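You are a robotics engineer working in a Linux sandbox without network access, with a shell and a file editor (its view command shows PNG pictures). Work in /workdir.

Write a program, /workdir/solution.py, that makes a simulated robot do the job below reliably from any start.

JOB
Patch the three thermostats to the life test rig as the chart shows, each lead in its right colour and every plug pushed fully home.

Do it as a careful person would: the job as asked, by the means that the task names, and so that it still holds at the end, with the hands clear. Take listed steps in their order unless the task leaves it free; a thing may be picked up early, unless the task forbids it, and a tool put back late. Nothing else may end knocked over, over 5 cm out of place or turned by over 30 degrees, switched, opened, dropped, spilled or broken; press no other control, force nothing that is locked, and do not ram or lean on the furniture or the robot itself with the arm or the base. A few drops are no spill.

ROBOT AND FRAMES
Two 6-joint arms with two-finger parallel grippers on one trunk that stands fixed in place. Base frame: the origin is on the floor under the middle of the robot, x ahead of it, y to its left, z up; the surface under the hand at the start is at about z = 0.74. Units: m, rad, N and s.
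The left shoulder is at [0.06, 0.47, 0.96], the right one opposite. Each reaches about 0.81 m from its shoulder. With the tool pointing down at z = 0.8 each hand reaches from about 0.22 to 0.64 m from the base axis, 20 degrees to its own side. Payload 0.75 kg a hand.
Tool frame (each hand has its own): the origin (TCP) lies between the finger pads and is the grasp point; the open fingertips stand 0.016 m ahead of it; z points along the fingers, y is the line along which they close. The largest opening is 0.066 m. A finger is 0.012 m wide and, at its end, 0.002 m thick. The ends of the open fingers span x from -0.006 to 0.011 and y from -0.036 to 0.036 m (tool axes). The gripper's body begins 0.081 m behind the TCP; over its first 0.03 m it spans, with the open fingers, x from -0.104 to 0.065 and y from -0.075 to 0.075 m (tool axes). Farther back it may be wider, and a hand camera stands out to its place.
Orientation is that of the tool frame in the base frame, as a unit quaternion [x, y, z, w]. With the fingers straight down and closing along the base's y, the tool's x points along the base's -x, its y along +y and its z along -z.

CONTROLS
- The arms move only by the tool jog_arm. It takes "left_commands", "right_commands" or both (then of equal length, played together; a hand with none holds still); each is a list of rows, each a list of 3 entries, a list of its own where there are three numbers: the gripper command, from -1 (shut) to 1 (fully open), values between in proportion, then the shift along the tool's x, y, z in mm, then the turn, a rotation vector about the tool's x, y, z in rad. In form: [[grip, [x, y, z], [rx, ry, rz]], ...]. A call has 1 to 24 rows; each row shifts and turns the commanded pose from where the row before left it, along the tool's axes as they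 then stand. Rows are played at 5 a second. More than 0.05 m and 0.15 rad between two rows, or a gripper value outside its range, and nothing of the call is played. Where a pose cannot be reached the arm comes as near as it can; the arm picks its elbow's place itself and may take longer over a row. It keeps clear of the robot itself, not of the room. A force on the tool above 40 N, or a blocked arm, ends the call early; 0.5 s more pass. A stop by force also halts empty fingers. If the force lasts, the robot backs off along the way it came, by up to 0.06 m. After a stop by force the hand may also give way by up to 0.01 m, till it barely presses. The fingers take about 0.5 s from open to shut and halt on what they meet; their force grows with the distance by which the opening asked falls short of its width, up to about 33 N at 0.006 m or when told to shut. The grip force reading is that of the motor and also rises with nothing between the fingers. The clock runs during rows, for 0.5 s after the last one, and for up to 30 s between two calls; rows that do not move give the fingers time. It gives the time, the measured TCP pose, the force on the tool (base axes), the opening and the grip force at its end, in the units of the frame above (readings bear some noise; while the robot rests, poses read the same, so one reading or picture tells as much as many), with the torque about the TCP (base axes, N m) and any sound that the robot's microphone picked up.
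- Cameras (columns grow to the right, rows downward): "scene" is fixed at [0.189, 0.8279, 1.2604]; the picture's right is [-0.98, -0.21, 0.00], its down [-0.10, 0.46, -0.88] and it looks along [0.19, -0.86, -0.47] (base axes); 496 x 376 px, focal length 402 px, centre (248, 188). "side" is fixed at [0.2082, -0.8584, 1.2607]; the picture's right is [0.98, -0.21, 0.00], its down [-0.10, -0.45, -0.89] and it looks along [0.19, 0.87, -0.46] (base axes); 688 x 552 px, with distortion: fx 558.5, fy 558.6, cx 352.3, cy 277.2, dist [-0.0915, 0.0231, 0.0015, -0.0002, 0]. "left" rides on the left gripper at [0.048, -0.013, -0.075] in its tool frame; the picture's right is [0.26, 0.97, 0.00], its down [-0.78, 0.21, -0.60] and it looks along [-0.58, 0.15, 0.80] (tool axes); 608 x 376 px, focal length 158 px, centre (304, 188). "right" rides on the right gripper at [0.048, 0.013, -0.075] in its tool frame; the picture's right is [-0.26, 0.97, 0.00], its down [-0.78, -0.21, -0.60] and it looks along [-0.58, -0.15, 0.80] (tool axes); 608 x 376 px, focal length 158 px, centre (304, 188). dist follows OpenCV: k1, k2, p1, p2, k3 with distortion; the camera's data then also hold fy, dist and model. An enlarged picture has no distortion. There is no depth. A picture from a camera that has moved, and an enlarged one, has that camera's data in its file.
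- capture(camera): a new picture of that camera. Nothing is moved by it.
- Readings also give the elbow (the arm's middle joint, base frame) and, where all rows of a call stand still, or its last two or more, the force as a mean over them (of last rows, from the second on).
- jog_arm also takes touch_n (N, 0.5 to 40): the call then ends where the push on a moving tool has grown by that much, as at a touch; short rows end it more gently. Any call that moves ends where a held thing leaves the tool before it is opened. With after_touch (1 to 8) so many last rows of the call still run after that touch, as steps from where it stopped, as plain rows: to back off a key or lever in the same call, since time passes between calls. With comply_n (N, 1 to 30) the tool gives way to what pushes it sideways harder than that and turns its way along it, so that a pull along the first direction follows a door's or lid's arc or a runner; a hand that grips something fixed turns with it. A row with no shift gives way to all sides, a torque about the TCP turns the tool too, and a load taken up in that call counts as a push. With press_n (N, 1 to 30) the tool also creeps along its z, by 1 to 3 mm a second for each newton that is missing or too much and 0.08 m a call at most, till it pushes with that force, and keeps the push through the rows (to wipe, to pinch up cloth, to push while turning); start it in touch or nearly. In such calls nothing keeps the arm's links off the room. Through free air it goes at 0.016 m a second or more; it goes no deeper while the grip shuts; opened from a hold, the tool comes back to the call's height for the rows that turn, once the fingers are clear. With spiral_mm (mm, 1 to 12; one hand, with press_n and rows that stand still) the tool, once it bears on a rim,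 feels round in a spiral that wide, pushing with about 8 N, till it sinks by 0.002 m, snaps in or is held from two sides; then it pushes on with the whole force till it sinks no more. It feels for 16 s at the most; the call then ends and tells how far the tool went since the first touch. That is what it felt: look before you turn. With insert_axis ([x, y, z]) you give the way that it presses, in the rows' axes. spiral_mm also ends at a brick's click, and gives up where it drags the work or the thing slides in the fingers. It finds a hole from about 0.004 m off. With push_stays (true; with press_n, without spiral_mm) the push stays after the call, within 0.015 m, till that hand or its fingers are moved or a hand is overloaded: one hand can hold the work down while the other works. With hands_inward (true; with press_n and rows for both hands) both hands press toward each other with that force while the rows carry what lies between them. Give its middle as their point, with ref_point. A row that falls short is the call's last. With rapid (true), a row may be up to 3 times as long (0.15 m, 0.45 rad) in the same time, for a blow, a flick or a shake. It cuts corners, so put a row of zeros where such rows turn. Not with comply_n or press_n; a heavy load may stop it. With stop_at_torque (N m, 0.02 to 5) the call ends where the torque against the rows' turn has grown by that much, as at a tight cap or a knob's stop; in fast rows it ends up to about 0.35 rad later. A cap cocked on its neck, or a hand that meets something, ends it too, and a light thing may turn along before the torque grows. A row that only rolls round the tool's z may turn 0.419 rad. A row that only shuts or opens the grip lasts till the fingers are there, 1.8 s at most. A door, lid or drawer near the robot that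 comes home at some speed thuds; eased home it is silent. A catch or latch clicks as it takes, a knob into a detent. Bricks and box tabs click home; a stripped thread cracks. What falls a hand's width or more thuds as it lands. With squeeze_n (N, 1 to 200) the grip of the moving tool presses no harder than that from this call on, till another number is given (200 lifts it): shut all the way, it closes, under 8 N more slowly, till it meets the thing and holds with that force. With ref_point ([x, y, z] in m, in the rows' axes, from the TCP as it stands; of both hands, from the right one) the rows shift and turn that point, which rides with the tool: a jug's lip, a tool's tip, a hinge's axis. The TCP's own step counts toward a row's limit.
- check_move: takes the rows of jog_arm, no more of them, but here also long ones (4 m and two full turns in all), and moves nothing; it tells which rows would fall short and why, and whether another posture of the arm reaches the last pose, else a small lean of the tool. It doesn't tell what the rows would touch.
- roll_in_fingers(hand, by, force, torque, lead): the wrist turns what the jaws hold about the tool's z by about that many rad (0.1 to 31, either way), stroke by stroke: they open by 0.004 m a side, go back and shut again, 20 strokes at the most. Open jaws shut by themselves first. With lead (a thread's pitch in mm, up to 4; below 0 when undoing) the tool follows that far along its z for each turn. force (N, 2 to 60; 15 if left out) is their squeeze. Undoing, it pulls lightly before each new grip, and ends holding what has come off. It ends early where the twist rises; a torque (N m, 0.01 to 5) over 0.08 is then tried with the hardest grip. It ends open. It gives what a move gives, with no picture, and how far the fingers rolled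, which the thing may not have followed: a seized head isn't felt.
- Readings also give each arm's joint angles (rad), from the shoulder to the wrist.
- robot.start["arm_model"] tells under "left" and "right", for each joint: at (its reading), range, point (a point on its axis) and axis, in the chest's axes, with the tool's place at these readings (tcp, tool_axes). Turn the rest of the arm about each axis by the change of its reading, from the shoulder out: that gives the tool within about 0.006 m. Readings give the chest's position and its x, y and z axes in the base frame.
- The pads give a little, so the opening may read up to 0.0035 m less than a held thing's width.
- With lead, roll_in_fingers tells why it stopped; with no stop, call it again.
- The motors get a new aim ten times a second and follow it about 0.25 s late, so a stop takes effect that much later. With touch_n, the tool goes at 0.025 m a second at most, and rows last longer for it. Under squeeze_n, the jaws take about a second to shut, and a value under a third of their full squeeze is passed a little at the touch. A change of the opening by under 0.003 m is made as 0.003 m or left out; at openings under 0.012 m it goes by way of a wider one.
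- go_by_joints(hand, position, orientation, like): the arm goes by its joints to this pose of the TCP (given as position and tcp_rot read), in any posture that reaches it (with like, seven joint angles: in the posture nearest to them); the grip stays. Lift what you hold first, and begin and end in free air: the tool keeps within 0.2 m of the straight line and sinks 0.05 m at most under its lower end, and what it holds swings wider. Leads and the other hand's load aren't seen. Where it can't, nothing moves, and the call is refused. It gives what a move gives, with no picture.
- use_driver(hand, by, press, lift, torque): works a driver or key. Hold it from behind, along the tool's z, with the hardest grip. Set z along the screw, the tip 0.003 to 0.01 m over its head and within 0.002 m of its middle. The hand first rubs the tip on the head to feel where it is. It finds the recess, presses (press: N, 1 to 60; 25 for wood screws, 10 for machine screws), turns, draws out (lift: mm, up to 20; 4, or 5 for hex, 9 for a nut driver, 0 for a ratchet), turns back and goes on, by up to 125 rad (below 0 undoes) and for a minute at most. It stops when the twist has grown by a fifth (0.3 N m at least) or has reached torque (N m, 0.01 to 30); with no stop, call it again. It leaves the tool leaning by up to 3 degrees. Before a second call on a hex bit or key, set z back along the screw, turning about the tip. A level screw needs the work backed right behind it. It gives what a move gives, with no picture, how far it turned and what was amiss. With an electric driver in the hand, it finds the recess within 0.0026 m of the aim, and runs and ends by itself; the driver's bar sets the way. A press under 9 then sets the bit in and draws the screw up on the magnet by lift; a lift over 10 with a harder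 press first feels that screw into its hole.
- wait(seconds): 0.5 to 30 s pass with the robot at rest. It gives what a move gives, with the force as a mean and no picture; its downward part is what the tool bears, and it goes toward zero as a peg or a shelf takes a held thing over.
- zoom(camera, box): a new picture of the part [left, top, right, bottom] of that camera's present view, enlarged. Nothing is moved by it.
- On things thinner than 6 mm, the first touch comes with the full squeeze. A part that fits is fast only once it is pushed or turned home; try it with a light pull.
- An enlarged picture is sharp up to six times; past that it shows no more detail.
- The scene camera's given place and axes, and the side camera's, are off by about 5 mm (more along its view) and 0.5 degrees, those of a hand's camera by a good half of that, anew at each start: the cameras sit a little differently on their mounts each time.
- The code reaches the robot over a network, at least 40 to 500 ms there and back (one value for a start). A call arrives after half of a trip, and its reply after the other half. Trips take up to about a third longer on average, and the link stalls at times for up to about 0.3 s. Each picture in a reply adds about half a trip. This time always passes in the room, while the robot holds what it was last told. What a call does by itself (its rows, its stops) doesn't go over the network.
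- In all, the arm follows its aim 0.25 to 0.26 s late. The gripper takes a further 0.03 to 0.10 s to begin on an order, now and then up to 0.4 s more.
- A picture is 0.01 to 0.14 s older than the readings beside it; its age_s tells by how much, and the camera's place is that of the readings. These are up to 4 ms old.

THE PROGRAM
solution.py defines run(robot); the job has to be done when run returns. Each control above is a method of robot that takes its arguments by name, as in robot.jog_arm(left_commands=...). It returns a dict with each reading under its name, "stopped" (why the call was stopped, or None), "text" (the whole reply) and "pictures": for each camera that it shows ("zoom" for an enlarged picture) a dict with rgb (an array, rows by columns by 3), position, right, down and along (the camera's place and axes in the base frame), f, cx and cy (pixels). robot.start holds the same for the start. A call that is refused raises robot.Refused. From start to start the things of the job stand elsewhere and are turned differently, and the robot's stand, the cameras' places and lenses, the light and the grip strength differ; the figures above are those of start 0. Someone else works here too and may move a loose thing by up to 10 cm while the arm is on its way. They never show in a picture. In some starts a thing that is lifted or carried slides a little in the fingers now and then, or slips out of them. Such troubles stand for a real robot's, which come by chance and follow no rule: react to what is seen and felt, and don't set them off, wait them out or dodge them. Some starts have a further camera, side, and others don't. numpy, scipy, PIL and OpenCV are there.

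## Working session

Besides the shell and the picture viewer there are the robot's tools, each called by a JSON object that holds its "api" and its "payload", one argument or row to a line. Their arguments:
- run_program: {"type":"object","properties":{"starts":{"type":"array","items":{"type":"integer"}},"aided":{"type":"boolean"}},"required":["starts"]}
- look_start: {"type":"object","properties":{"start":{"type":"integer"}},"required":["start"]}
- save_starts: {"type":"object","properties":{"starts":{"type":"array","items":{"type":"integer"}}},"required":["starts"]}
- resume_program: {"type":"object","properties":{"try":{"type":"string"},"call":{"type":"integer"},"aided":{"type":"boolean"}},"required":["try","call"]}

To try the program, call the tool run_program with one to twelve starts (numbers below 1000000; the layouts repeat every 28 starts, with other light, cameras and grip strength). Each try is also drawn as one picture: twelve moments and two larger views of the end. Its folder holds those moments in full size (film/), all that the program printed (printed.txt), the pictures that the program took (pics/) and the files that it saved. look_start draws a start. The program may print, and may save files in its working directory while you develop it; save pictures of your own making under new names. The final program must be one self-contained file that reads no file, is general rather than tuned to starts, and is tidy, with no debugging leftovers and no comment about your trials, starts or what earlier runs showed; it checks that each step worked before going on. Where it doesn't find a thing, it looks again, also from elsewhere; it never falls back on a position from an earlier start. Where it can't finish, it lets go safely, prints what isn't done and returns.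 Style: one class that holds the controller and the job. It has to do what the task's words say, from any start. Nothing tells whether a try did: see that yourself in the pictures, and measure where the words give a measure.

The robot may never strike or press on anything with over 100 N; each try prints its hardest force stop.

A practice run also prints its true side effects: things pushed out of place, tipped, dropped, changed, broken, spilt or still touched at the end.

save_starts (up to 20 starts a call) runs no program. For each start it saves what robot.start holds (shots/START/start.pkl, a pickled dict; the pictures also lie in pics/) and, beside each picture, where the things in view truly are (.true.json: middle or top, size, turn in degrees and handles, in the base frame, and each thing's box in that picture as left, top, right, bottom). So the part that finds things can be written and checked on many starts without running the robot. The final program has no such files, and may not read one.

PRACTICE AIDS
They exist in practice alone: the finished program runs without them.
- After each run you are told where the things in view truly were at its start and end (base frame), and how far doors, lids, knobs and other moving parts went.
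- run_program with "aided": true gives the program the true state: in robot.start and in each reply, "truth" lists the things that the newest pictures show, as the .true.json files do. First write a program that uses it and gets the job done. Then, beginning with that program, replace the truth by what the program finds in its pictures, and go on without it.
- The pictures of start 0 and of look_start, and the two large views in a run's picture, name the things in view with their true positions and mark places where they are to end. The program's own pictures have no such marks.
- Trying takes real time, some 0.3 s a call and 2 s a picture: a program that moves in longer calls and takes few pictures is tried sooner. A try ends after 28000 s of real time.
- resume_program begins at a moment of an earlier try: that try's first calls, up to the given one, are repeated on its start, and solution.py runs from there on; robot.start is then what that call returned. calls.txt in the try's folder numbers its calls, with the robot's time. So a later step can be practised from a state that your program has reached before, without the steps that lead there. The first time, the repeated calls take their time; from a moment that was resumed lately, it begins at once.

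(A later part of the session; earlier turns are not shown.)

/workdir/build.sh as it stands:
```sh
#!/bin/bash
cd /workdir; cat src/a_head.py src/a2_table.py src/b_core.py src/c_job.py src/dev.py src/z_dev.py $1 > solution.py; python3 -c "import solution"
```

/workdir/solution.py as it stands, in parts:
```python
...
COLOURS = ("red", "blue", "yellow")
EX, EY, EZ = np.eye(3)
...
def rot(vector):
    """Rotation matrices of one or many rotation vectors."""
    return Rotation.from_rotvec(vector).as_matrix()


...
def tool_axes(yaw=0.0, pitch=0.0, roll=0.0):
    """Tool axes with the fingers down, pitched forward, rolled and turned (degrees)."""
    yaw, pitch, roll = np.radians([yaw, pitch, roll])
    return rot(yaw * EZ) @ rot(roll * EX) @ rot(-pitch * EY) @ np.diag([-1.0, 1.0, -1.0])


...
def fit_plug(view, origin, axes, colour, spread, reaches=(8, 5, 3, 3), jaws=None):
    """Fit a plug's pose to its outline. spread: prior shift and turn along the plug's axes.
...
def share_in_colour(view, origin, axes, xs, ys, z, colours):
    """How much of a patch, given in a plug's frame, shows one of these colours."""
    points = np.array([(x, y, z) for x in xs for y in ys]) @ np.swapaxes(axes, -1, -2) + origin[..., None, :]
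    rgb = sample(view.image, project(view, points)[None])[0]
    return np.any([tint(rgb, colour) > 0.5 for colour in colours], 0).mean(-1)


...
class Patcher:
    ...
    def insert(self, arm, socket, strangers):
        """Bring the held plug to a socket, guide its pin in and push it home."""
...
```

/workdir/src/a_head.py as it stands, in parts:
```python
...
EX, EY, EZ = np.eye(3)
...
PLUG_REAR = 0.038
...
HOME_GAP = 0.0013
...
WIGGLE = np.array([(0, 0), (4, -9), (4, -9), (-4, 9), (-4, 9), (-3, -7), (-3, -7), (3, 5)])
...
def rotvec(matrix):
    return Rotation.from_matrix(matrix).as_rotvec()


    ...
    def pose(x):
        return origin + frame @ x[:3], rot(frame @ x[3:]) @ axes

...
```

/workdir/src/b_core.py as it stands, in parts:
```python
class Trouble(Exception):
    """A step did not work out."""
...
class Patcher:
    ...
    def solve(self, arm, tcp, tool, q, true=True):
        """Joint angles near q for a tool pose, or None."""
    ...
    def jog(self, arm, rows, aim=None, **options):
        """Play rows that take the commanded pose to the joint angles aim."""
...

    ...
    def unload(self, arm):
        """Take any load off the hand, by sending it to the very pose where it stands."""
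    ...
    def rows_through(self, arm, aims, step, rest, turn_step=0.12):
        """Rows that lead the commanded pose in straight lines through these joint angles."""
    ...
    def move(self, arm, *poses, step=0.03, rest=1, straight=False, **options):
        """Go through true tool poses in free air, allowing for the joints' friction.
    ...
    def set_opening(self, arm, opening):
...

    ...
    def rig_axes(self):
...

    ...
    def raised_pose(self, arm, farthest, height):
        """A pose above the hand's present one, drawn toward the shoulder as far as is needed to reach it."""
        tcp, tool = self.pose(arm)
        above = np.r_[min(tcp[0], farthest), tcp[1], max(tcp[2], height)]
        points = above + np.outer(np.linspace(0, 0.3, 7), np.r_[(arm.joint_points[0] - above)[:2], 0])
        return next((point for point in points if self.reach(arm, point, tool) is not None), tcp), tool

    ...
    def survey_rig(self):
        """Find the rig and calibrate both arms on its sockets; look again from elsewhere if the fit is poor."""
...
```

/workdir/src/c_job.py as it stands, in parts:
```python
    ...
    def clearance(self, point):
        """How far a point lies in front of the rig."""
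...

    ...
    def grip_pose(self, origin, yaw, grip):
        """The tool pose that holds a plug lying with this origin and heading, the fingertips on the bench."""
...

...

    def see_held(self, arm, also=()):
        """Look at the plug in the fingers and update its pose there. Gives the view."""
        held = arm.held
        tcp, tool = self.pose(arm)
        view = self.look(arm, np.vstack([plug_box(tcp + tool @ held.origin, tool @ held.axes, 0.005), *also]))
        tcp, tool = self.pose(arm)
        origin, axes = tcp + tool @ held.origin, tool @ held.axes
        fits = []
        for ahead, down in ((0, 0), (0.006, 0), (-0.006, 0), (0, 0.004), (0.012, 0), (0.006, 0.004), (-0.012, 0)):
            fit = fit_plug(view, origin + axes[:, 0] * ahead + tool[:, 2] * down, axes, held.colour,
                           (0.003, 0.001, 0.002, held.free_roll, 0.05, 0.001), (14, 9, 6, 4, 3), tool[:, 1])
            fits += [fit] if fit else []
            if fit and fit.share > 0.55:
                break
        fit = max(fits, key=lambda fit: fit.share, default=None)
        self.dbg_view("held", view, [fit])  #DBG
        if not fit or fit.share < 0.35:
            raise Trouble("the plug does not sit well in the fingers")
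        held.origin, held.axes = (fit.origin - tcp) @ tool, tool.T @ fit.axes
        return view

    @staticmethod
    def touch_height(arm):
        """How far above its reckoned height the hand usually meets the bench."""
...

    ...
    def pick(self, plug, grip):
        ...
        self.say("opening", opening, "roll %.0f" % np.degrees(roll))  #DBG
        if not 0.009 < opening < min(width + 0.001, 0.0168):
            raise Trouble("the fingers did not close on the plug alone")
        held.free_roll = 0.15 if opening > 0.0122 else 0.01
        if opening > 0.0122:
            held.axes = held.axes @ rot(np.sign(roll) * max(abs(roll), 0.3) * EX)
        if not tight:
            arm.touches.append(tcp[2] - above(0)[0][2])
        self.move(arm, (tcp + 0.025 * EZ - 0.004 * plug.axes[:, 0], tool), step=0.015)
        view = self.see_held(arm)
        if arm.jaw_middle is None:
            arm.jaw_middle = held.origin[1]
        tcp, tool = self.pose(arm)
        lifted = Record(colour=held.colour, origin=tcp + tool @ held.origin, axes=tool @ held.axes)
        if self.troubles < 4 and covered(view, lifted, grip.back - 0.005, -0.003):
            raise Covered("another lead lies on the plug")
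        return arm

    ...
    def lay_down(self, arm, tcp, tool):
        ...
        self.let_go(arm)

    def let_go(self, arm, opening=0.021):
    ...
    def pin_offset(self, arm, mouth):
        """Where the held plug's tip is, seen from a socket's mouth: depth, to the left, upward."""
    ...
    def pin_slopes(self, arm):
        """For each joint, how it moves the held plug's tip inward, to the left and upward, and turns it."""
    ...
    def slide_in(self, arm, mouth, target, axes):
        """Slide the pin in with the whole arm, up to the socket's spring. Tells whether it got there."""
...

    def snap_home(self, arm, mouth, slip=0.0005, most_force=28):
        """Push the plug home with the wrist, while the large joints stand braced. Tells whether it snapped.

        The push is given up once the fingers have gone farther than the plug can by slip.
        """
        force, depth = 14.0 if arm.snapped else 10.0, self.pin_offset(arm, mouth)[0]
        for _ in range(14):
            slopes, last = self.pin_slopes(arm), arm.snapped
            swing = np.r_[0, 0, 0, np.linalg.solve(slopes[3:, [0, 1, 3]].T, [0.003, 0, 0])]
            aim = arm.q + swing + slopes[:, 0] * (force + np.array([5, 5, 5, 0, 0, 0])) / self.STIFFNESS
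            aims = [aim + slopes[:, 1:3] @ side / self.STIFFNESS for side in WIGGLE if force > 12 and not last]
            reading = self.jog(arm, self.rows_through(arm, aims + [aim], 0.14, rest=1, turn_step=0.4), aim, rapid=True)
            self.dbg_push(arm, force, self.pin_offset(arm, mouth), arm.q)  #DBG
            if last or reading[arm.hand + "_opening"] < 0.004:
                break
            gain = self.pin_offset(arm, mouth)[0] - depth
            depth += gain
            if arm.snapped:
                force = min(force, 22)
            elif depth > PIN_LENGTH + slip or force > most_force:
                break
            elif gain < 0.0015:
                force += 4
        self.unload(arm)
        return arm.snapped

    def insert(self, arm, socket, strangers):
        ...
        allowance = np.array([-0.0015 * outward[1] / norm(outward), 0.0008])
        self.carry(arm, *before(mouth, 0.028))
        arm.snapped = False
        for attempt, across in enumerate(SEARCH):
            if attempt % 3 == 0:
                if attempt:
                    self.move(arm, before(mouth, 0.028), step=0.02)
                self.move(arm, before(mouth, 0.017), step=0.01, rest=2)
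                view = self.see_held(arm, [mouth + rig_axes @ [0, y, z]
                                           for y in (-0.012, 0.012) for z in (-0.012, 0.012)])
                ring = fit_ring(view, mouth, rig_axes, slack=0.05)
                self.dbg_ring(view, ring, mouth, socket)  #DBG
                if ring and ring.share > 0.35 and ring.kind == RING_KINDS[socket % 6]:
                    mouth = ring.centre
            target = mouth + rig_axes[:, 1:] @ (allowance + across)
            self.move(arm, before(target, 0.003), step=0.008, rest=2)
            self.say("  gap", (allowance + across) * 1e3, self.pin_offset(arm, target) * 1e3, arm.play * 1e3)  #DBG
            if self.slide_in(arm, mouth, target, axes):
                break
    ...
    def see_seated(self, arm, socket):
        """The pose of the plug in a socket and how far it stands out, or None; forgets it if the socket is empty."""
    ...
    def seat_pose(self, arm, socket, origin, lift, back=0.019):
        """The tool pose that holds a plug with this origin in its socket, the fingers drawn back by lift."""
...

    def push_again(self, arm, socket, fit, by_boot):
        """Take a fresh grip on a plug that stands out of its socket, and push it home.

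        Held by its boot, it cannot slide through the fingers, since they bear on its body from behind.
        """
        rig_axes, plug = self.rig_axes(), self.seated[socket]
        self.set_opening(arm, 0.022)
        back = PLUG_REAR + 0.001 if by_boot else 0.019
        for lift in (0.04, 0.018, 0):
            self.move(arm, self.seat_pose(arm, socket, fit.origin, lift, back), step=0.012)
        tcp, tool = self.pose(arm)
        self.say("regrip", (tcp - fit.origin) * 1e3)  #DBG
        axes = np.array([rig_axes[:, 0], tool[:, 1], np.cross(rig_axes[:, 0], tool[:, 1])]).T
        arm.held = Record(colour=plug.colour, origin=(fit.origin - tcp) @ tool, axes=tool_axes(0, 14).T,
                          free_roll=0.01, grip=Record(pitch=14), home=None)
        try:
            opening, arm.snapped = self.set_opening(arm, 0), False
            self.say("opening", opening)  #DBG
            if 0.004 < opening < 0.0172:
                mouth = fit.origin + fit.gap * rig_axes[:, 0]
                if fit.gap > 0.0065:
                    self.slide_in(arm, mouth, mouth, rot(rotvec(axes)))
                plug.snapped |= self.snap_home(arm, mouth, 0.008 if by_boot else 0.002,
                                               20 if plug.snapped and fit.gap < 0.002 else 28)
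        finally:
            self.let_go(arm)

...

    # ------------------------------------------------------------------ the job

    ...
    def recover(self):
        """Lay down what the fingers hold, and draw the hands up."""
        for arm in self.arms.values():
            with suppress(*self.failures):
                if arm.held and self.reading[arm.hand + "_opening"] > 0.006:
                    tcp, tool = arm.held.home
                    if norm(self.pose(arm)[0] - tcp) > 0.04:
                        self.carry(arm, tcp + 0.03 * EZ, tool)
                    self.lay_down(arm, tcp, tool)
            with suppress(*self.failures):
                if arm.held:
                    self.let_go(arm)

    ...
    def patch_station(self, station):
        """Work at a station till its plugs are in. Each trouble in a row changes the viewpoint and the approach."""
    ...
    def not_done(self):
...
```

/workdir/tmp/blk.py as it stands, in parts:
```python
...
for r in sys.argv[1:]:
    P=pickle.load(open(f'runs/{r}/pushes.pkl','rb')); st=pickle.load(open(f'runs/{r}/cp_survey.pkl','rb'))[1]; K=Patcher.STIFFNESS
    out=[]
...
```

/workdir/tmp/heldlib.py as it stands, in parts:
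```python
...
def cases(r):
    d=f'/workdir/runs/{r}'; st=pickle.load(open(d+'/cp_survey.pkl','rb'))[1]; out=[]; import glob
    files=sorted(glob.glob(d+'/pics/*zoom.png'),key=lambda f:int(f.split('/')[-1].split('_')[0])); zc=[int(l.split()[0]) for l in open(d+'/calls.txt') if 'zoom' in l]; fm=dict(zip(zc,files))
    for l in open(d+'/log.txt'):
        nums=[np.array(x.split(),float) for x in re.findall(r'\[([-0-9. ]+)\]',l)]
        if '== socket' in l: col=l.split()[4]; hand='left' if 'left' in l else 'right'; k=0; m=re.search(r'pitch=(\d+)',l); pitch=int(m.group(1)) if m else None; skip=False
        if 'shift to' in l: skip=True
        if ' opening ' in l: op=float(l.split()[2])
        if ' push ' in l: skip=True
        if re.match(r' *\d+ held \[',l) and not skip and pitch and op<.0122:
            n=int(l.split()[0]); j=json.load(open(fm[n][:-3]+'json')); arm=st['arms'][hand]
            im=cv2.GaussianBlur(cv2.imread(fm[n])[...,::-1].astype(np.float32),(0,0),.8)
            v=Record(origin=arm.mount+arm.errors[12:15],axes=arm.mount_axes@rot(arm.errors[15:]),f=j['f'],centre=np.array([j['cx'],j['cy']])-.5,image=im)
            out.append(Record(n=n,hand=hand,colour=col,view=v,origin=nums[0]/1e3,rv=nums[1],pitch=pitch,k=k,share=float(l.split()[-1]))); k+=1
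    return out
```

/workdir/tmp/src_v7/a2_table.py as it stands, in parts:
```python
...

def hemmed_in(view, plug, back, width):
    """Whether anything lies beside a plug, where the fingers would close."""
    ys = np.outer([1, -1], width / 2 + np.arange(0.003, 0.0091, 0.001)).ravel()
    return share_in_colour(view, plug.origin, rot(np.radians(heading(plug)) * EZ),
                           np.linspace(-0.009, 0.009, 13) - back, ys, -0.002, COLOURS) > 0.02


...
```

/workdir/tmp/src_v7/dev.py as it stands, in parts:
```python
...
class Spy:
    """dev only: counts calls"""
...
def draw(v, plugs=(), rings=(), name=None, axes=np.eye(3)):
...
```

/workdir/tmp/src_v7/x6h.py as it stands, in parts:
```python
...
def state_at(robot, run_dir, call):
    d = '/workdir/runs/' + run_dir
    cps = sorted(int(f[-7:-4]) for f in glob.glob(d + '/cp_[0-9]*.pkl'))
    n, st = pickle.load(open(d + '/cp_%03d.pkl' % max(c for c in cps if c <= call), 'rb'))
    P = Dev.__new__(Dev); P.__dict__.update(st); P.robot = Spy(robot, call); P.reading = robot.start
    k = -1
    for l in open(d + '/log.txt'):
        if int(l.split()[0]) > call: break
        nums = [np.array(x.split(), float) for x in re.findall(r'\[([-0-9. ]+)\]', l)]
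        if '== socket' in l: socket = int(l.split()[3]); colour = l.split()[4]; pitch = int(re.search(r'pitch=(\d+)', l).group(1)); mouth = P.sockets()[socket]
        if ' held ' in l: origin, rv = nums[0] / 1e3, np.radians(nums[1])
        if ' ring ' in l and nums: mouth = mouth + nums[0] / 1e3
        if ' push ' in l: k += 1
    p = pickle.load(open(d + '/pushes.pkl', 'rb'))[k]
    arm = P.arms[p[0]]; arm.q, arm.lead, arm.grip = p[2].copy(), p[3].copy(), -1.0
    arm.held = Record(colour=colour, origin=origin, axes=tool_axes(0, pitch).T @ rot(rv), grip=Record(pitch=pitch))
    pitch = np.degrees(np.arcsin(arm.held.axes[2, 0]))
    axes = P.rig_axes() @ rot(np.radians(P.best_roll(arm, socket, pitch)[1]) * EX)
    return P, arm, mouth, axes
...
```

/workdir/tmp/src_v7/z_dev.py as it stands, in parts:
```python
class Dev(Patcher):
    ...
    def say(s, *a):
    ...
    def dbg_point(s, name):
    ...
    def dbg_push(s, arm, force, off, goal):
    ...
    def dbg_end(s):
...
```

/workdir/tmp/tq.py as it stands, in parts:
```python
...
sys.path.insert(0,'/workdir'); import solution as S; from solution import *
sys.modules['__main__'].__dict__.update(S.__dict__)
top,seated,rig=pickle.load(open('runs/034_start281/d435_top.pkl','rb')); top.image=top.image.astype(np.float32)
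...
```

View /workdir/tmp/m.png

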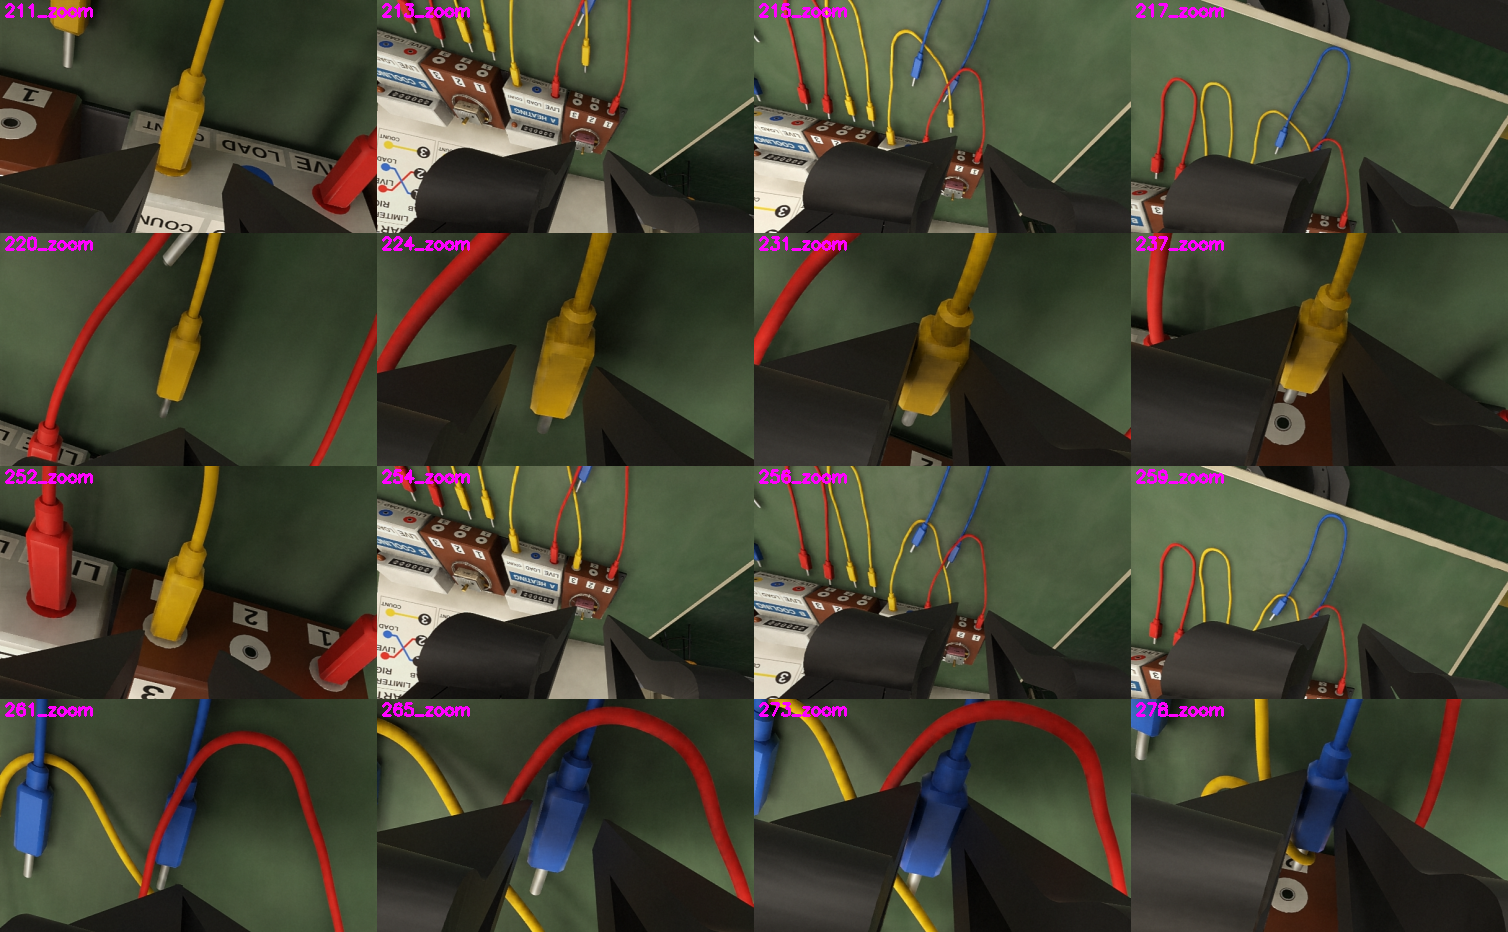

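```bash
cd /workdir; ./build.sh; cp solution.py tmp/devsol.py; cp tmp/final_1.py solution.py; cat > tmp/hook.py <<'E'
import sys,pickle,cv2,numpy as np,glob,json,re,os
sys.path.insert(0,'/workdir/tmp'); import devsol as S; sys.modules['solution']=S
from devsol import *
sys.modules['__main__'].__dict__.update({k:v for k,v in S.__dict__.items() if not k.startswith('__')})
def measure(view,o,ax,col):
    others=[c for c in COLOURS if c!=col]
    return (share_in_colour(view,o,ax,np.linspace(0.004,0.014,21),[0],0.001,others), share_in_colour(view,o,ax,np.linspace(0.010,0.014,9),[0],0.001,[col]))
def mkview(run,f,arm):
    j=json.load(open(f.replace('.png','.json'))); im=cv2.imread(f)[...,::-1].astype(np.float32)
    return Record(origin=arm.mount+arm.errors[12:15],axes=arm.mount_axes@rot(arm.errors[15:]),f=j['f'],centre=np.array([j['cx'],j['cy']])-.5,image=cv2.GaussianBlur(im,(0,0),.8))
res=[]
for run in sorted(glob.glob('runs/034_*')+glob.glob('runs/032_*')):
    try: n,d=pickle.load(open(run+'/cp_survey.pkl','rb'))
    except Exception as e: print(run,e); continue
    zs=[int(l.split()[0]) for l in open(run+'/calls.txt') if l.rstrip().endswith('zoom')]
    fs=sorted(glob.glob(run+'/pics/*_zoom.png'),key=lambda f:int(os.path.basename(f).split('_')[0])); M=dict(zip(zs,fs))
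    L=open(run+'/log.txt').read().splitlines()
    for i,l in enumerate(L):
        m=re.search(r'== socket \d+ (\w+) .* (left|right) pitch=(\S+)',l)
        if m: col,hand,pitch=m[1],m[2],float(m[3])
        m=re.match(r'\s*(\d+) held \[(.*?)\] \[(.*?)\]',l)
        if m and ' ring' in L[i+1]:
            o=np.array(m[2].split(),float)/1e3; ax=tool_axes(0,pitch).T@rot(np.radians(np.array(m[3].split(),float)))
            v=mkview(run,M[int(m[1])],d['arms'][hand]); res.append((*measure(v,o,ax,col),M[int(m[1])]))
print(len(res)); print(sorted(res,reverse=True)[:6]); print(sorted(res,key=lambda r:-r[1])[:6])
n,d=pickle.load(open('runs/034_start283/cp_survey.pkl','rb')); v=mkview('','runs/035_start5615/pics/278_zoom.png',d['arms']['left'])
best=max((fit_plug(v,np.array([-.018,0,.012])+[dx,0,dz],tool_axes(0,16).T,'blue',(0.003,0.003,0.002,.01,.05,.001),(14,9,6,4,3),EY) for dx in(-.004,0,.004) for dz in (-.006,-.002,.002,.006)),key=lambda f:f.share if f else 0)
print(best.origin*1e3,best.share,measure(v,best.origin,best.axes,'blue')); draw(v,[best],name='tmp/h.png')
E
python3 tmp/hook.py
```

```text
320
[(np.float64(0.42857142857142855), np.float64(0.0), 'runs/032_start25/pics/349_zoom.png'), (np.float64(0.0), np.float64(0.0), 'runs/034_start301/pics/918_zoom.png'), (np.float64(0.0), np.float64(0.0), 'runs/034_start301/pics/879_zoom.png'), (np.float64(0.0), np.float64(0.0), 'runs/034_start301/pics/834_zoom.png'), (np.float64(0.0), np.float64(0.0), 'runs/034_start301/pics/794_zoom.png'), (np.float64(0.0), np.float64(0.0), 'runs/034_start301/pics/780_zoom.png')]
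[(np.float64(0.0), np.float64(0.0), 'runs/032_start18/pics/096_zoom.png'), (np.float64(0.0), np.float64(0.0), 'runs/032_start18/pics/172_zoom.png'), (np.float64(0.0), np.float64(0.0), 'runs/032_start18/pics/211_zoom.png'), (np.float64(0.0), np.float64(0.0), 'runs/032_start18/pics/252_zoom.png'), (np.float64(0.0), np.float64(0.0), 'runs/032_start18/pics/297_zoom.png'), (np.float64(0.0), np.float64(0.0), 'runs/032_start18/pics/345_zoom.png')]
[-15.66   2.29  14.94] 0.8245614035087719 (np.float64(0.47619047619047616), np.float64(0.0))
```

View /workdir/tmp/h.png

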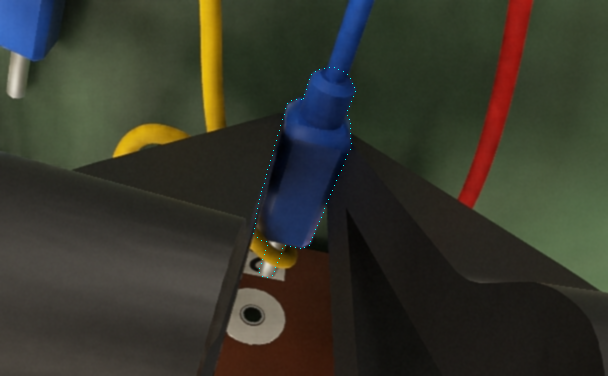

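```bash
cd /workdir; d=runs/032_start25/pics; L=$(ls $d/*_zoom.png | xargs -n1 basename | sed 's/_zoom.png//' | sort -n | awk '$1+0>340 && $1+0<375'); python3 tmp/mont.py tmp/m.png 3 0.7 $(for n in $L; do echo $d/${n}_zoom.png; done | head -6)
```

```text
(no output)
```

View /workdir/tmp/m.png

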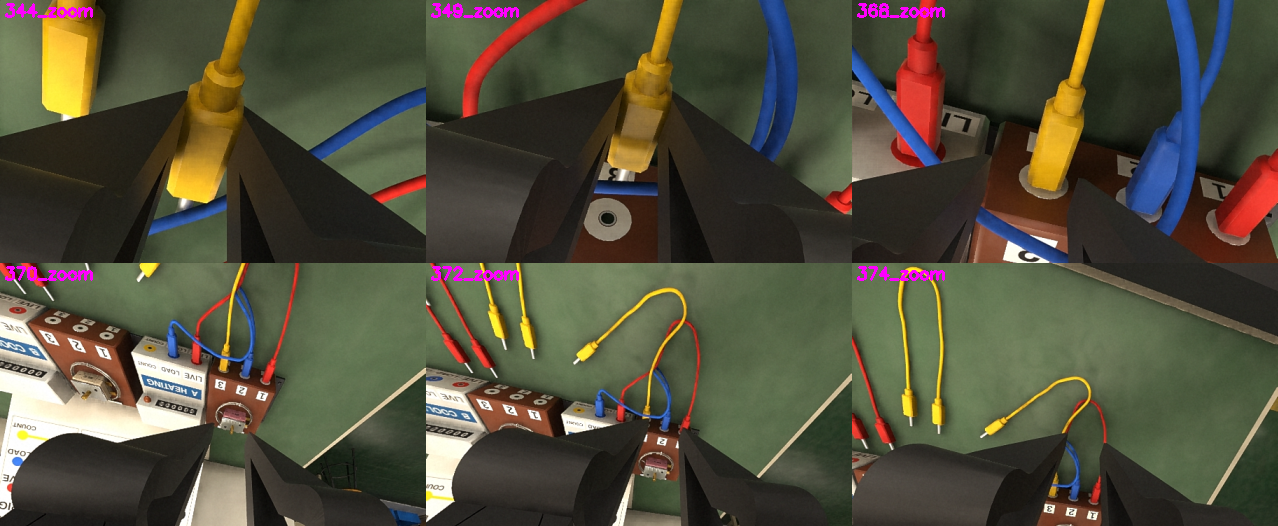

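```bash
cd /workdir; python3 - <<'E'
def sub(path, a, b):
    s = open(path).read(); assert s.count(a) == 1, (path, a, s.count(a)); open(path, 'w').write(s.replace(a, b))
B, C, A, T = 'src/b_core.py', 'src/c_job.py', 'src/a_head.py', 'src/a2_table.py'
sub(T, '''def hemmed_in(''', '''def hooked(view, plug):
    """Whether another lead hangs on a plug's pin."""
    others = [colour for colour in COLOURS if colour != plug.colour]
    return (share_in_colour(view, plug.origin, plug.axes, np.linspace(0.004, 0.014, 21), [0], 0.001, others) > 0.15
            or share_in_colour(view, plug.origin, plug.axes, np.linspace(0.01, 0.014, 9), [0], 0.001, COLOURS) > 0.5)


def hemmed_in(''')
sub(C, '''    def see_held(self, arm, also=()):
        """Look at the plug in the fingers and update its pose there. Gives the view."""''', '''    def see_held(self, arm, also=()):
        """Look at the plug in the fingers and update its pose there. Gives the view and the plug in it."""''')
sub(C, '''(fit.origin - tcp) @ tool, tool.T @ fit.axes
        return view
''', '''(fit.origin - tcp) @ tool, tool.T @ fit.axes
        return view, fit
''')
sub(C, '''        self.move(arm, (tcp + 0.025 * EZ - 0.004 * plug.axes[:, 0], tool), step=0.015)
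        view = self.see_held(arm)
''', '''        # Lifted backward, the pin slips out from under any cable that crosses it.
        backward = -0.02 * plug.axes[:, 0]
        if self.clearance(tcp + backward) < min(self.clearance(tcp), 0.04):
            backward *= 0.2
        self.move(arm, (tcp + 0.01 * EZ + 0.7 * backward, tool), (tcp + 0.025 * EZ + backward, tool),
                  step=0.012, straight=True)
        view, lifted = self.see_held(arm)
''')
sub(C, '''        tcp, tool = self.pose(arm)
        lifted = Record(colour=held.colour, origin=tcp + tool @ held.origin, axes=tool @ held.axes)
''', '')
sub(C, '''                view = self.see_held(arm, [mouth + rig_axes @ [0, y, z]
                                           for y in (-0.012, 0.012) for z in (-0.012, 0.012)])
''', '''                view, seen = self.see_held(arm, [mouth + rig_axes @ [0, y, z]
                                                 for y in (-0.012, 0.012) for z in (-0.012, 0.012)])
                if self.troubles < 4 and hooked(view, seen):
                    raise Trouble("another lead hangs on the pin")
''')
s = open(C).read()
i, j = s.index('    def push_again'), s.index('    # ------------------------------------------------------------------ the job')
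s = s[:i] + '''    def grip_seated(self, arm, socket, fit, back):
        """Grip the plug in a socket this far behind its shoulder. Tells whether the fingers have it."""
        self.set_opening(arm, 0.022)
        for lift in (0.04, 0.018, 0):
            self.move(arm, self.seat_pose(arm, socket, fit.origin, lift, back), step=0.012)
        tcp, tool = self.pose(arm)
        self.say("regrip", (tcp - fit.origin) * 1e3)  #DBG
        arm.held = Record(colour=fit.colour, origin=(fit.origin - tcp) @ tool, axes=tool_axes(0, 14).T,
                          grip=Record(pitch=14),  #DBG
                          free_roll=0.01, home=None)
        arm.snapped = False
        return 0.004 < self.set_opening(arm, 0) < 0.0172

    def push_again(self, arm, socket, fit):
        """Take a fresh grip on a plug that stands out of its socket, and push it home.

        Held by its boot, it cannot slide through the fingers, since they bear on its body from behind.
        """
        inward, plug = self.rig_axes()[:, 0], self.seated[socket]
        plug.pushes += 1
        by_boot = fit.gap < 0.0065 and plug.pushes % 3 > 0
        if self.grip_seated(arm, socket, fit, PLUG_REAR + 0.001 if by_boot else 0.019):
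            mouth, jaws = fit.origin + fit.gap * inward, self.pose(arm)[1][:, 1]
            if fit.gap > 0.0065:
                self.slide_in(arm, mouth, mouth, rot(rotvec(np.array([inward, jaws, np.cross(inward, jaws)]).T)))
            plug.snapped |= self.snap_home(arm, mouth, slip=0.008 if by_boot else 0.002,
                                           most_force=20 if plug.snapped and fit.gap < 0.002 else 28)
        self.let_go(arm)

    def take_out(self, arm, socket, fit):
        """Pull a plug out of its socket and lay it down before the rig."""
        if not self.grip_seated(arm, socket, fit, 0.019):
            raise Trouble("the fingers did not close on the plug alone")
        outward, (tcp, tool) = -self.rig_axes()[:, 0], self.pose(arm)
        self.move(arm, (tcp + 0.045 * outward, tool), step=0.008, straight=True)
        self.see_held(arm)
        del self.seated[socket]
        tcp, tool = self.grip_pose(fit.origin + 0.07 * outward, 0, Record(pitch=14, roll=0, back=0.019))
        self.move(arm, (tcp + 0.02 * EZ, tool), step=0.015)
        self.lay_down(arm, tcp + self.touch_height(arm) * EZ, tool)

    def make_sure(self, arm, socket):
        """Look at the plug in a socket, and push it again unless it has snapped in and stands flush.

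        If pushing does not help, something is in its way; it is then taken out for a fresh start.
        """
        plug = self.seated[socket]
        for attempt in range(5):
            fit = self.see_seated(arm, socket)
            self.say("GAP", fit and fit.gap)  #DBG
            if fit and plug.snapped:
                plug.home = fit.gap < HOME_GAP + 0.0002 * min(plug.pushes, 3)
            elif fit:
                plug.home = plug.pushes > 0 and fit.gap < min(0.0005 * plug.pushes, HOME_GAP)
            if plug.home:
                break
            if not fit:
                tcp, tool = self.seat_pose(arm, socket, plug.origin, 0.05)
                self.move(arm, (tcp + 0.015 * (-1) ** attempt * EY, tool), rest=2)
            elif attempt < 4:
                self.push_again(arm, socket, fit)
            else:
                self.take_out(arm, socket, fit)
                raise Trouble("the plug does not go home")

''' + s[j:]
open(C, 'w').write(s)
sub(C, 'if arm.held and self.reading[arm.hand + "_opening"] > 0.006:', 'if arm.held and arm.held.home and self.reading[arm.hand + "_opening"] > 0.006:')
E
cat > src/x8.py <<'E'

class Dev2(Dev):
    forced = set()
    def make_sure(s, arm, socket):
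        super().make_sure(arm, socket)
        if socket not in s.forced:
            s.forced.add(socket); fit = s.see_seated(arm, socket); s.say('TAKEOUT'); s.take_out(arm, socket, fit); raise Trouble('forced')
def run(robot):
    P = Dev2(Spy(robot)); P.survey_rig(); P.dbg_point('survey'); P.patch_station(1); print(len(P.seated), P.not_done()); P.dbg_end()
E
./build.sh src/x8.py; grep -n "held\.grip\|\.grip\b" src/c_job.py | head
```

```text
166:        arm.grip = -0.97
316:        arm.grip, across = -0.97, np.cross(EZ, course)
```

{"api": "run_program", "payload": {
  "starts": [5615,5609]
}}

```text
start 5615: the program ran to its end; ended at 620 s after 444 calls; force stops 9, the hardest at 40 N; side effects: none; picture: runs/036_start5615/film.png
truly, at the start (base frame, m): red test lead middle [0.307, 0.291, 0.743]; red test plug middle [0.405, 0.313, 0.746], turned -89.0 degrees; red test plug middle [0.406, 0.275, 0.746], turned -89.0 degrees; blue test lead middle [0.29, 0.228, 0.743]; blue test plug middle [0.389, 0.21, 0.746], turned -111.0 degrees; blue test plug middle [0.375, 0.175, 0.746], turned -111.0 degrees; yellow test lead middle [0.39, 0.166, 0.743]; yellow test plug middle [0.489, 0.153, 0.746], turned -109.0 degrees; yellow test plug middle [0.478, 0.117, 0.746], turned -109.0 degrees; red test lead middle [0.384, -0.018, 0.743]; red test plug middle [0.484, -0.025, 0.746], turned -105.0 degrees; red test plug middle [0.474, -0.062, 0.746], turned -105.0 degrees; blue test lead middle [0.287, -0.151, 0.744]; blue test plug middle [0.373, -0.099, 0.746], turned -71.0 degrees; blue test plug middle [0.386, -0.135, 0.746], turned -70.0 degrees; yellow test lead middle [0.378, 0.045, 0.743]
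truly, at the end (base frame, m): red test lead middle [0.307, 0.291, 0.743]; red test plug middle [0.405, 0.313, 0.746], turned -89.0 degrees; red test plug middle [0.406, 0.275, 0.746], turned -89.0 degrees; blue test lead middle [0.29, 0.228, 0.743]; blue test plug middle [0.389, 0.21, 0.746], turned -111.0 degrees; blue test plug middle [0.375, 0.175, 0.746], turned -111.0 degrees; yellow test lead middle [0.39, 0.166, 0.743]; yellow test plug middle [0.489, 0.153, 0.746], turned -109.0 degrees; yellow test plug middle [0.478, 0.117, 0.746], turned -109.0 degrees; red test lead middle [0.41, -0.015, 0.759]; red test plug middle [0.503, 0.044, 0.776], turned -90.0 degrees; red test plug middle [0.504, -0.072, 0.776], turned -90.0 degrees; blue test lead middle [0.408, -0.068, 0.761]; blue test plug middle [0.503, -0.028, 0.776], turned -90.0 degrees; blue test plug middle [0.504, -0.108, 0.776], turned -89.0 degrees; yellow test lead middle [0.426, -0.067, 0.763]
6 [0, 3, 1, 4, 2, 5, 12, 16, 13, 15, 14, 17]

start 5609: the program ran to its end; ended at 513 s after 413 calls; force stops 7, the hardest at 40 N; side effects: none; picture: runs/036_start5609/film.png
truly, at the start (base frame, m): red test lead middle [0.432, 0.187, 0.743]; red test plug middle [0.498, 0.262, 0.746], turned -52.0 degrees; red test plug middle [0.521, 0.232, 0.746], turned -52.0 degrees; blue test lead middle [0.302, 0.176, 0.743]; blue test plug middle [0.402, 0.159, 0.746], turned -111.0 degrees; blue test plug middle [0.386, 0.123, 0.746], turned -110.0 degrees; yellow test lead middle [0.352, 0.068, 0.743]; yellow test plug middle [0.451, 0.085, 0.746], turned -92.0 degrees; yellow test plug middle [0.45, 0.047, 0.746], turned -92.0 degrees; red test lead middle [0.385, -0.076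, 0.743]; red test plug middle [0.485, -0.07, 0.746], turned -98.0 degrees; red test plug middle [0.48, -0.108, 0.746], turned -98.0 degrees; blue test lead middle [0.343, -0.161, 0.743]; blue test plug middle [0.443, -0.164, 0.746], turned -103.0 degrees; blue test plug middle [0.435, -0.201, 0.746], turned -103.0 degrees; yellow test lead middle [0.381, -0.011, 0.743]
truly, at the end (base frame, m): red test lead middle [0.432, 0.187, 0.743]; red test plug middle [0.498, 0.262, 0.746], turned -52.0 degrees; red test plug middle [0.521, 0.232, 0.746], turned -52.0 degrees; blue test lead middle [0.302, 0.176, 0.743]; blue test plug middle [0.402, 0.159, 0.746], turned -111.0 degrees; blue test plug middle [0.386, 0.123, 0.746], turned -110.0 degrees; yellow test lead middle [0.352, 0.068, 0.743]; yellow test plug middle [0.451, 0.085, 0.746], turned -92.0 degrees; yellow test plug middle [0.45, 0.047, 0.746], turned -92.0 degrees; red test lead middle [0.466, -0.084, 0.76]; red test plug middle [0.553, -0.006, 0.776], turned -89.0 degrees; red test plug middle [0.553, -0.122, 0.776], turned -90.0 degrees; blue test lead middle [0.457, -0.118, 0.762]; blue test plug middle [0.553, -0.078, 0.776], turned -90.0 degrees; blue test plug middle [0.553, -0.158, 0.776], turned -90.0 degrees; yellow test lead middle [0.466, -0.109, 0.76]
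6 [0, 3, 1, 4, 2, 5, 12, 16, 13, 15, 14, 17]
```

```bash
cd /workdir; for d in runs/036_start*; do echo $d; grep -A4 "TAKEOUT" $d/log.txt | grep -v "checkpoint\|^--" | cut -c1-150; grep "far " $d/log.txt | wc -l; done | head -70; python3 tmp/gap.py 036
```

```text
runs/036_start5609
 87 TAKEOUT
 91 regrip [-19.58  -1.58   7.85]
 94 TROUBLE stopped in row 6 (right hand): the force on the tool passed its limit at 40 N (the readings are from after the stop); the commanded pose i
102 scan r505/270~ r529/242 b413/160 b397/123 y461/88 y460/50 y489/10 y489/-28 r493/-110 b452/-163 b445/-201 b434/-249 b438/-289
136 TAKEOUT
140 regrip [-22.02  -0.05   8.16]
143 TROUBLE stopped in row 6 (right hand): the force on the tool passed its limit at 40 N (the readings are from after the stop); the commanded pose i
151 scan b396/124? y462/88 y459/50 y490/10 y489/-28 b452/-163 b445/-200 b433/-249 b438/-289 y522/-332 y513/-370
207 TAKEOUT
211 regrip [-20.96   0.82   7.97]
214 TROUBLE stopped in row 6 (right hand): the force on the tool passed its limit at 40 N (the readings are from after the stop); the commanded pose i
222 scan r505/270~ r530/242 b412/159 b396/124 y462/88 y460/50 y498/25 b355/-156 b396/-193 b434/-249 b438/-290~ y522/-332?
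259 TAKEOUT
263 regrip [-22.52  -3.20   4.41]
266 TROUBLE stopped in row 6 (right hand): the force on the tool passed its limit at 40 N (the readings are from after the stop); the commanded pose i
274 scan y461/88 y459/51 b356/-155 b396/-192 b434/-249 b438/-289 y523/-332 y514/-370
339 TAKEOUT
343 regrip [-20.81  -1.12   7.95]
346 TROUBLE stopped in row 6 (right hand): the force on the tool passed its limit at 40 N (the readings are from after the stop); the commanded pose i
354 scan r503/268~ r529/241 b413/159 b396/124 y460/88 y460/50 b388/-212 b435/-250 b437/-289~ y522/-331?
385 TAKEOUT
389 regrip [-21.26   0.46   6.23]
392 TROUBLE stopped in row 6 (right hand): the force on the tool passed its limit at 40 N (the readings are from after the stop); the commanded pose i
400 scan b433/-248 b437/-289 y523/-332 y514/-370 r499/-451 r519/-483
0
runs/036_start5615
102 TAKEOUT
106 regrip [-22.46   0.45   1.39]
109 TROUBLE stopped in row 7 (left hand): the force on the tool passed its limit at 40 N (the readings are from after the stop); the commanded pose is
118 scan r406/320~ r411/281 b393/212 b379/176 y494/157 y483/119 y429/97 y431/63 r479/-59 b378/-90 b391/-126 b484/-144 b473/-180
149 TAKEOUT
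153 regrip [-23.99  -3.21   2.14]
156 TROUBLE stopped in row 6 (right hand): the force on the tool passed its limit at 40 N (the readings are from after the stop); the commanded pose i
164 scan b378/177? y493/156 y481/118 y428/97 y431/62 b377/-91 b391/-127 b482/-144 b472/-181 y452/-291 y455/-329 r357/-350? r375/-382?
244 TAKEOUT
248 regrip [-21.20  -1.54   7.17]
251 TROUBLE stopped in row 6 (right hand): the force on the tool passed its limit at 40 N (the readings are from after the stop); the commanded pose i
259 scan r409/280? b392/212 b378/176 y492/155 y481/120 y386/50 b332/-20 b376/-101~ b420/-102? b404/-149?
294 TAKEOUT
298 regrip [-22.54   3.12   2.70]
301 TROUBLE stopped in row 6 (left hand): the force on the tool passed its limit at 40 N (the readings are from after the stop); the commanded pose is
306   far 9.212926914092701 [ 689.92  374.80 -528.44 -306.85  -13.34  775.31] [ -2.40 -19.23  -1.75   6.58   1.61  -5.27] [ 2.08 -4.35 -9.68  4.49  0.
365 TAKEOUT
369 regrip [-22.53   0.40   6.02]
372 TROUBLE stopped in row 6 (right hand): the force on the tool passed its limit at 40 N (the readings are from after the stop); the commanded pose i
376   far 12.018725854497323 [ 204.99   -8.72 -296.48 -201.19  442.48  155.34] [-7.51 22.94 -5.04  6.26 -2.81 -7.31] [ -3.38   6.36 -15.25   4.72  -1.
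378   far 11.133459861904848 [ -62.76  116.66 -155.93  239.31  170.64  -73.21] [  4.61 -17.36  -3.56   2.10   6.41   6.82] [  0.63  -1.51 -13.85   3.6
416 TAKEOUT
420 regrip [-23.54  -0.24   6.33]
423 TROUBLE stopped in row 6 (right hand): the force on the tool passed its limit at 40 N (the readings are from after the stop); the commanded pose i
431 scan b425/-101 b383/-189 y452/-293 y456/-330 r359/-349 r377/-383
11
036_start5609 snap -0.7..-0.4..0.2 | nosnap  | inspect  
036_start5615 snap -0.6..-0.3..0.2 | nosnap  | inspect  
```

```bash
cd /workdir; python3 - <<'E'
def sub(path, a, b):
    s = open(path).read(); assert s.count(a) == 1, (path, a, s.count(a)); open(path, 'w').write(s.replace(a, b))
B, C, A, T = 'src/b_core.py', 'src/c_job.py', 'src/a_head.py', 'src/a2_table.py'
s = open(C).read()
i, j = s.index('    def snap_home'), s.index('            gain = self.pin_offset(arm, mouth)[0] - depth\n            depth += gain')
s = s[:i] + '''    def stroke(self, arm, force, wiggle):
        """Push along the pin with the wrist, while the large joints stand braced; a force below zero pulls."""
        slopes, way = self.pin_slopes(arm), np.sign(force)
        swing = np.r_[0, 0, 0, np.linalg.solve(slopes[3:, [0, 1, 3]].T, [0.003 * way, 0, 0])]
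        aim = arm.q + swing + slopes[:, 0] * (force + way * np.array([5, 5, 5, 0, 0, 0])) / self.STIFFNESS
        aims = [aim + slopes[:, 1:3] @ side / self.STIFFNESS for side in WIGGLE if wiggle]
        self.jog(arm, self.rows_through(arm, aims + [aim], 0.14, rest=1, turn_step=0.4), aim, rapid=True)

    def snap_home(self, arm, mouth, slip=0.0005, most_force=28):
        """Push the plug home with growing force. Tells whether it snapped.

        The push is given up once the fingers have gone farther than the plug can by slip.
        """
        force, depth = 14.0 if arm.snapped else 10.0, self.pin_offset(arm, mouth)[0]
        for _ in range(14):
            last = arm.snapped
            self.stroke(arm, force, wiggle=force > 12 and not last)
            self.dbg_push(arm, force, self.pin_offset(arm, mouth), arm.q)  #DBG
            if last or self.reading[arm.hand + "_opening"] < 0.004:
                break
''' + s[j:]
open(C, 'w').write(s)
sub(C, '''        self.move(arm, (tcp + 0.045 * outward, tool), step=0.008, straight=True)
''', '''        for force in np.repeat([14, 18, 22, 26, 30], 2):
            self.stroke(arm, -force, wiggle=True)
            self.dbg_push(arm, -force, self.pin_offset(arm, fit.origin), arm.q)  #DBG
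            if (self.pose(arm)[0] - tcp) @ outward > 0.011:
                break
        self.unload(arm)
        self.move(arm, (tcp + 0.045 * outward, tool), step=0.008, straight=True)
''')
E
./build.sh src/x8.py
```

```text
(no output)
```

{"api": "run_program", "payload": {
  "starts": [5615,5609]
}}

```text
start 5615: the program ran to its end; ended at 946 s after 675 calls; force stops 4, the hardest at 40 N; side effects: none; picture: runs/037_start5615/film.png
truly, at the start (base frame, m): red test lead middle [0.307, 0.291, 0.743]; red test plug middle [0.405, 0.313, 0.746], turned -89.0 degrees; red test plug middle [0.406, 0.275, 0.746], turned -89.0 degrees; blue test lead middle [0.29, 0.228, 0.743]; blue test plug middle [0.389, 0.21, 0.746], turned -111.0 degrees; blue test plug middle [0.375, 0.175, 0.746], turned -111.0 degrees; yellow test lead middle [0.39, 0.166, 0.743]; yellow test plug middle [0.489, 0.153, 0.746], turned -109.0 degrees; yellow test plug middle [0.478, 0.117, 0.746], turned -109.0 degrees; red test lead middle [0.384, -0.018, 0.743]; red test plug middle [0.484, -0.025, 0.746], turned -105.0 degrees; red test plug middle [0.474, -0.062, 0.746], turned -105.0 degrees; blue test lead middle [0.287, -0.151, 0.744]; blue test plug middle [0.373, -0.099, 0.746], turned -71.0 degrees; blue test plug middle [0.386, -0.135, 0.746], turned -70.0 degrees; yellow test lead middle [0.378, 0.045, 0.743]
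truly, at the end (base frame, m): red test lead middle [0.307, 0.291, 0.743]; red test plug middle [0.405, 0.313, 0.746], turned -89.0 degrees; red test plug middle [0.406, 0.275, 0.746], turned -89.0 degrees; blue test lead middle [0.29, 0.228, 0.743]; blue test plug middle [0.389, 0.21, 0.746], turned -111.0 degrees; blue test plug middle [0.375, 0.175, 0.746], turned -111.0 degrees; yellow test lead middle [0.39, 0.166, 0.743]; yellow test plug middle [0.489, 0.153, 0.746], turned -109.0 degrees; yellow test plug middle [0.478, 0.117, 0.746], turned -109.0 degrees; red test lead middle [0.411, -0.011, 0.759]; red test plug middle [0.504, 0.044, 0.776], turned -91.0 degrees; red test plug middle [0.504, -0.072, 0.776], turned -90.0 degrees; blue test lead middle [0.408, -0.067, 0.759]; blue test plug middle [0.504, -0.028, 0.776], turned -90.0 degrees; blue test plug middle [0.504, -0.108, 0.776], turned -90.0 degrees; yellow test lead middle [0.423, -0.066, 0.767]
6 [0, 3, 1, 4, 2, 5, 12, 16, 13, 15, 14, 17]

start 5609: the program ran to its end; ended at 826 s after 648 calls; force stops 2, the hardest at 40 N; side effects: none; picture: runs/037_start5609/film.png
truly, at the start (base frame, m): red test lead middle [0.432, 0.187, 0.743]; red test plug middle [0.498, 0.262, 0.746], turned -52.0 degrees; red test plug middle [0.521, 0.232, 0.746], turned -52.0 degrees; blue test lead middle [0.302, 0.176, 0.743]; blue test plug middle [0.402, 0.159, 0.746], turned -111.0 degrees; blue test plug middle [0.386, 0.123, 0.746], turned -110.0 degrees; yellow test lead middle [0.352, 0.068, 0.743]; yellow test plug middle [0.451, 0.085, 0.746], turned -92.0 degrees; yellow test plug middle [0.45, 0.047, 0.746], turned -92.0 degrees; red test lead middle [0.385,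 -0.076, 0.743]; red test plug middle [0.485, -0.07, 0.746], turned -98.0 degrees; red test plug middle [0.48, -0.108, 0.746], turned -98.0 degrees; blue test lead middle [0.343, -0.161, 0.743]; blue test plug middle [0.443, -0.164, 0.746], turned -103.0 degrees; blue test plug middle [0.435, -0.201, 0.746], turned -103.0 degrees; yellow test lead middle [0.381, -0.011, 0.743]
truly, at the end (base frame, m): red test lead middle [0.432, 0.187, 0.743]; red test plug middle [0.498, 0.262, 0.746], turned -52.0 degrees; red test plug middle [0.521, 0.232, 0.746], turned -52.0 degrees; blue test lead middle [0.302, 0.176, 0.743]; blue test plug middle [0.402, 0.159, 0.746], turned -111.0 degrees; blue test plug middle [0.386, 0.123, 0.746], turned -110.0 degrees; yellow test lead middle [0.347, 0.074, 0.743]; yellow test plug middle [0.451, 0.085, 0.746], turned -92.0 degrees; yellow test plug middle [0.44, 0.056, 0.746], turned -86.0 degrees; red test lead middle [0.466, -0.077, 0.757]; red test plug middle [0.554, -0.006, 0.776], turned -89.0 degrees; red test plug middle [0.554, -0.122, 0.776], turned -90.0 degrees; blue test lead middle [0.458, -0.116, 0.758]; blue test plug middle [0.554, -0.078, 0.776], turned -89.0 degrees; blue test plug middle [0.554, -0.158, 0.776], turned -90.0 degrees; yellow test lead middle [0.466, -0.11, 0.761]
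6 [0, 3, 1, 4, 2, 5, 12, 16, 13, 15, 14, 17]
```

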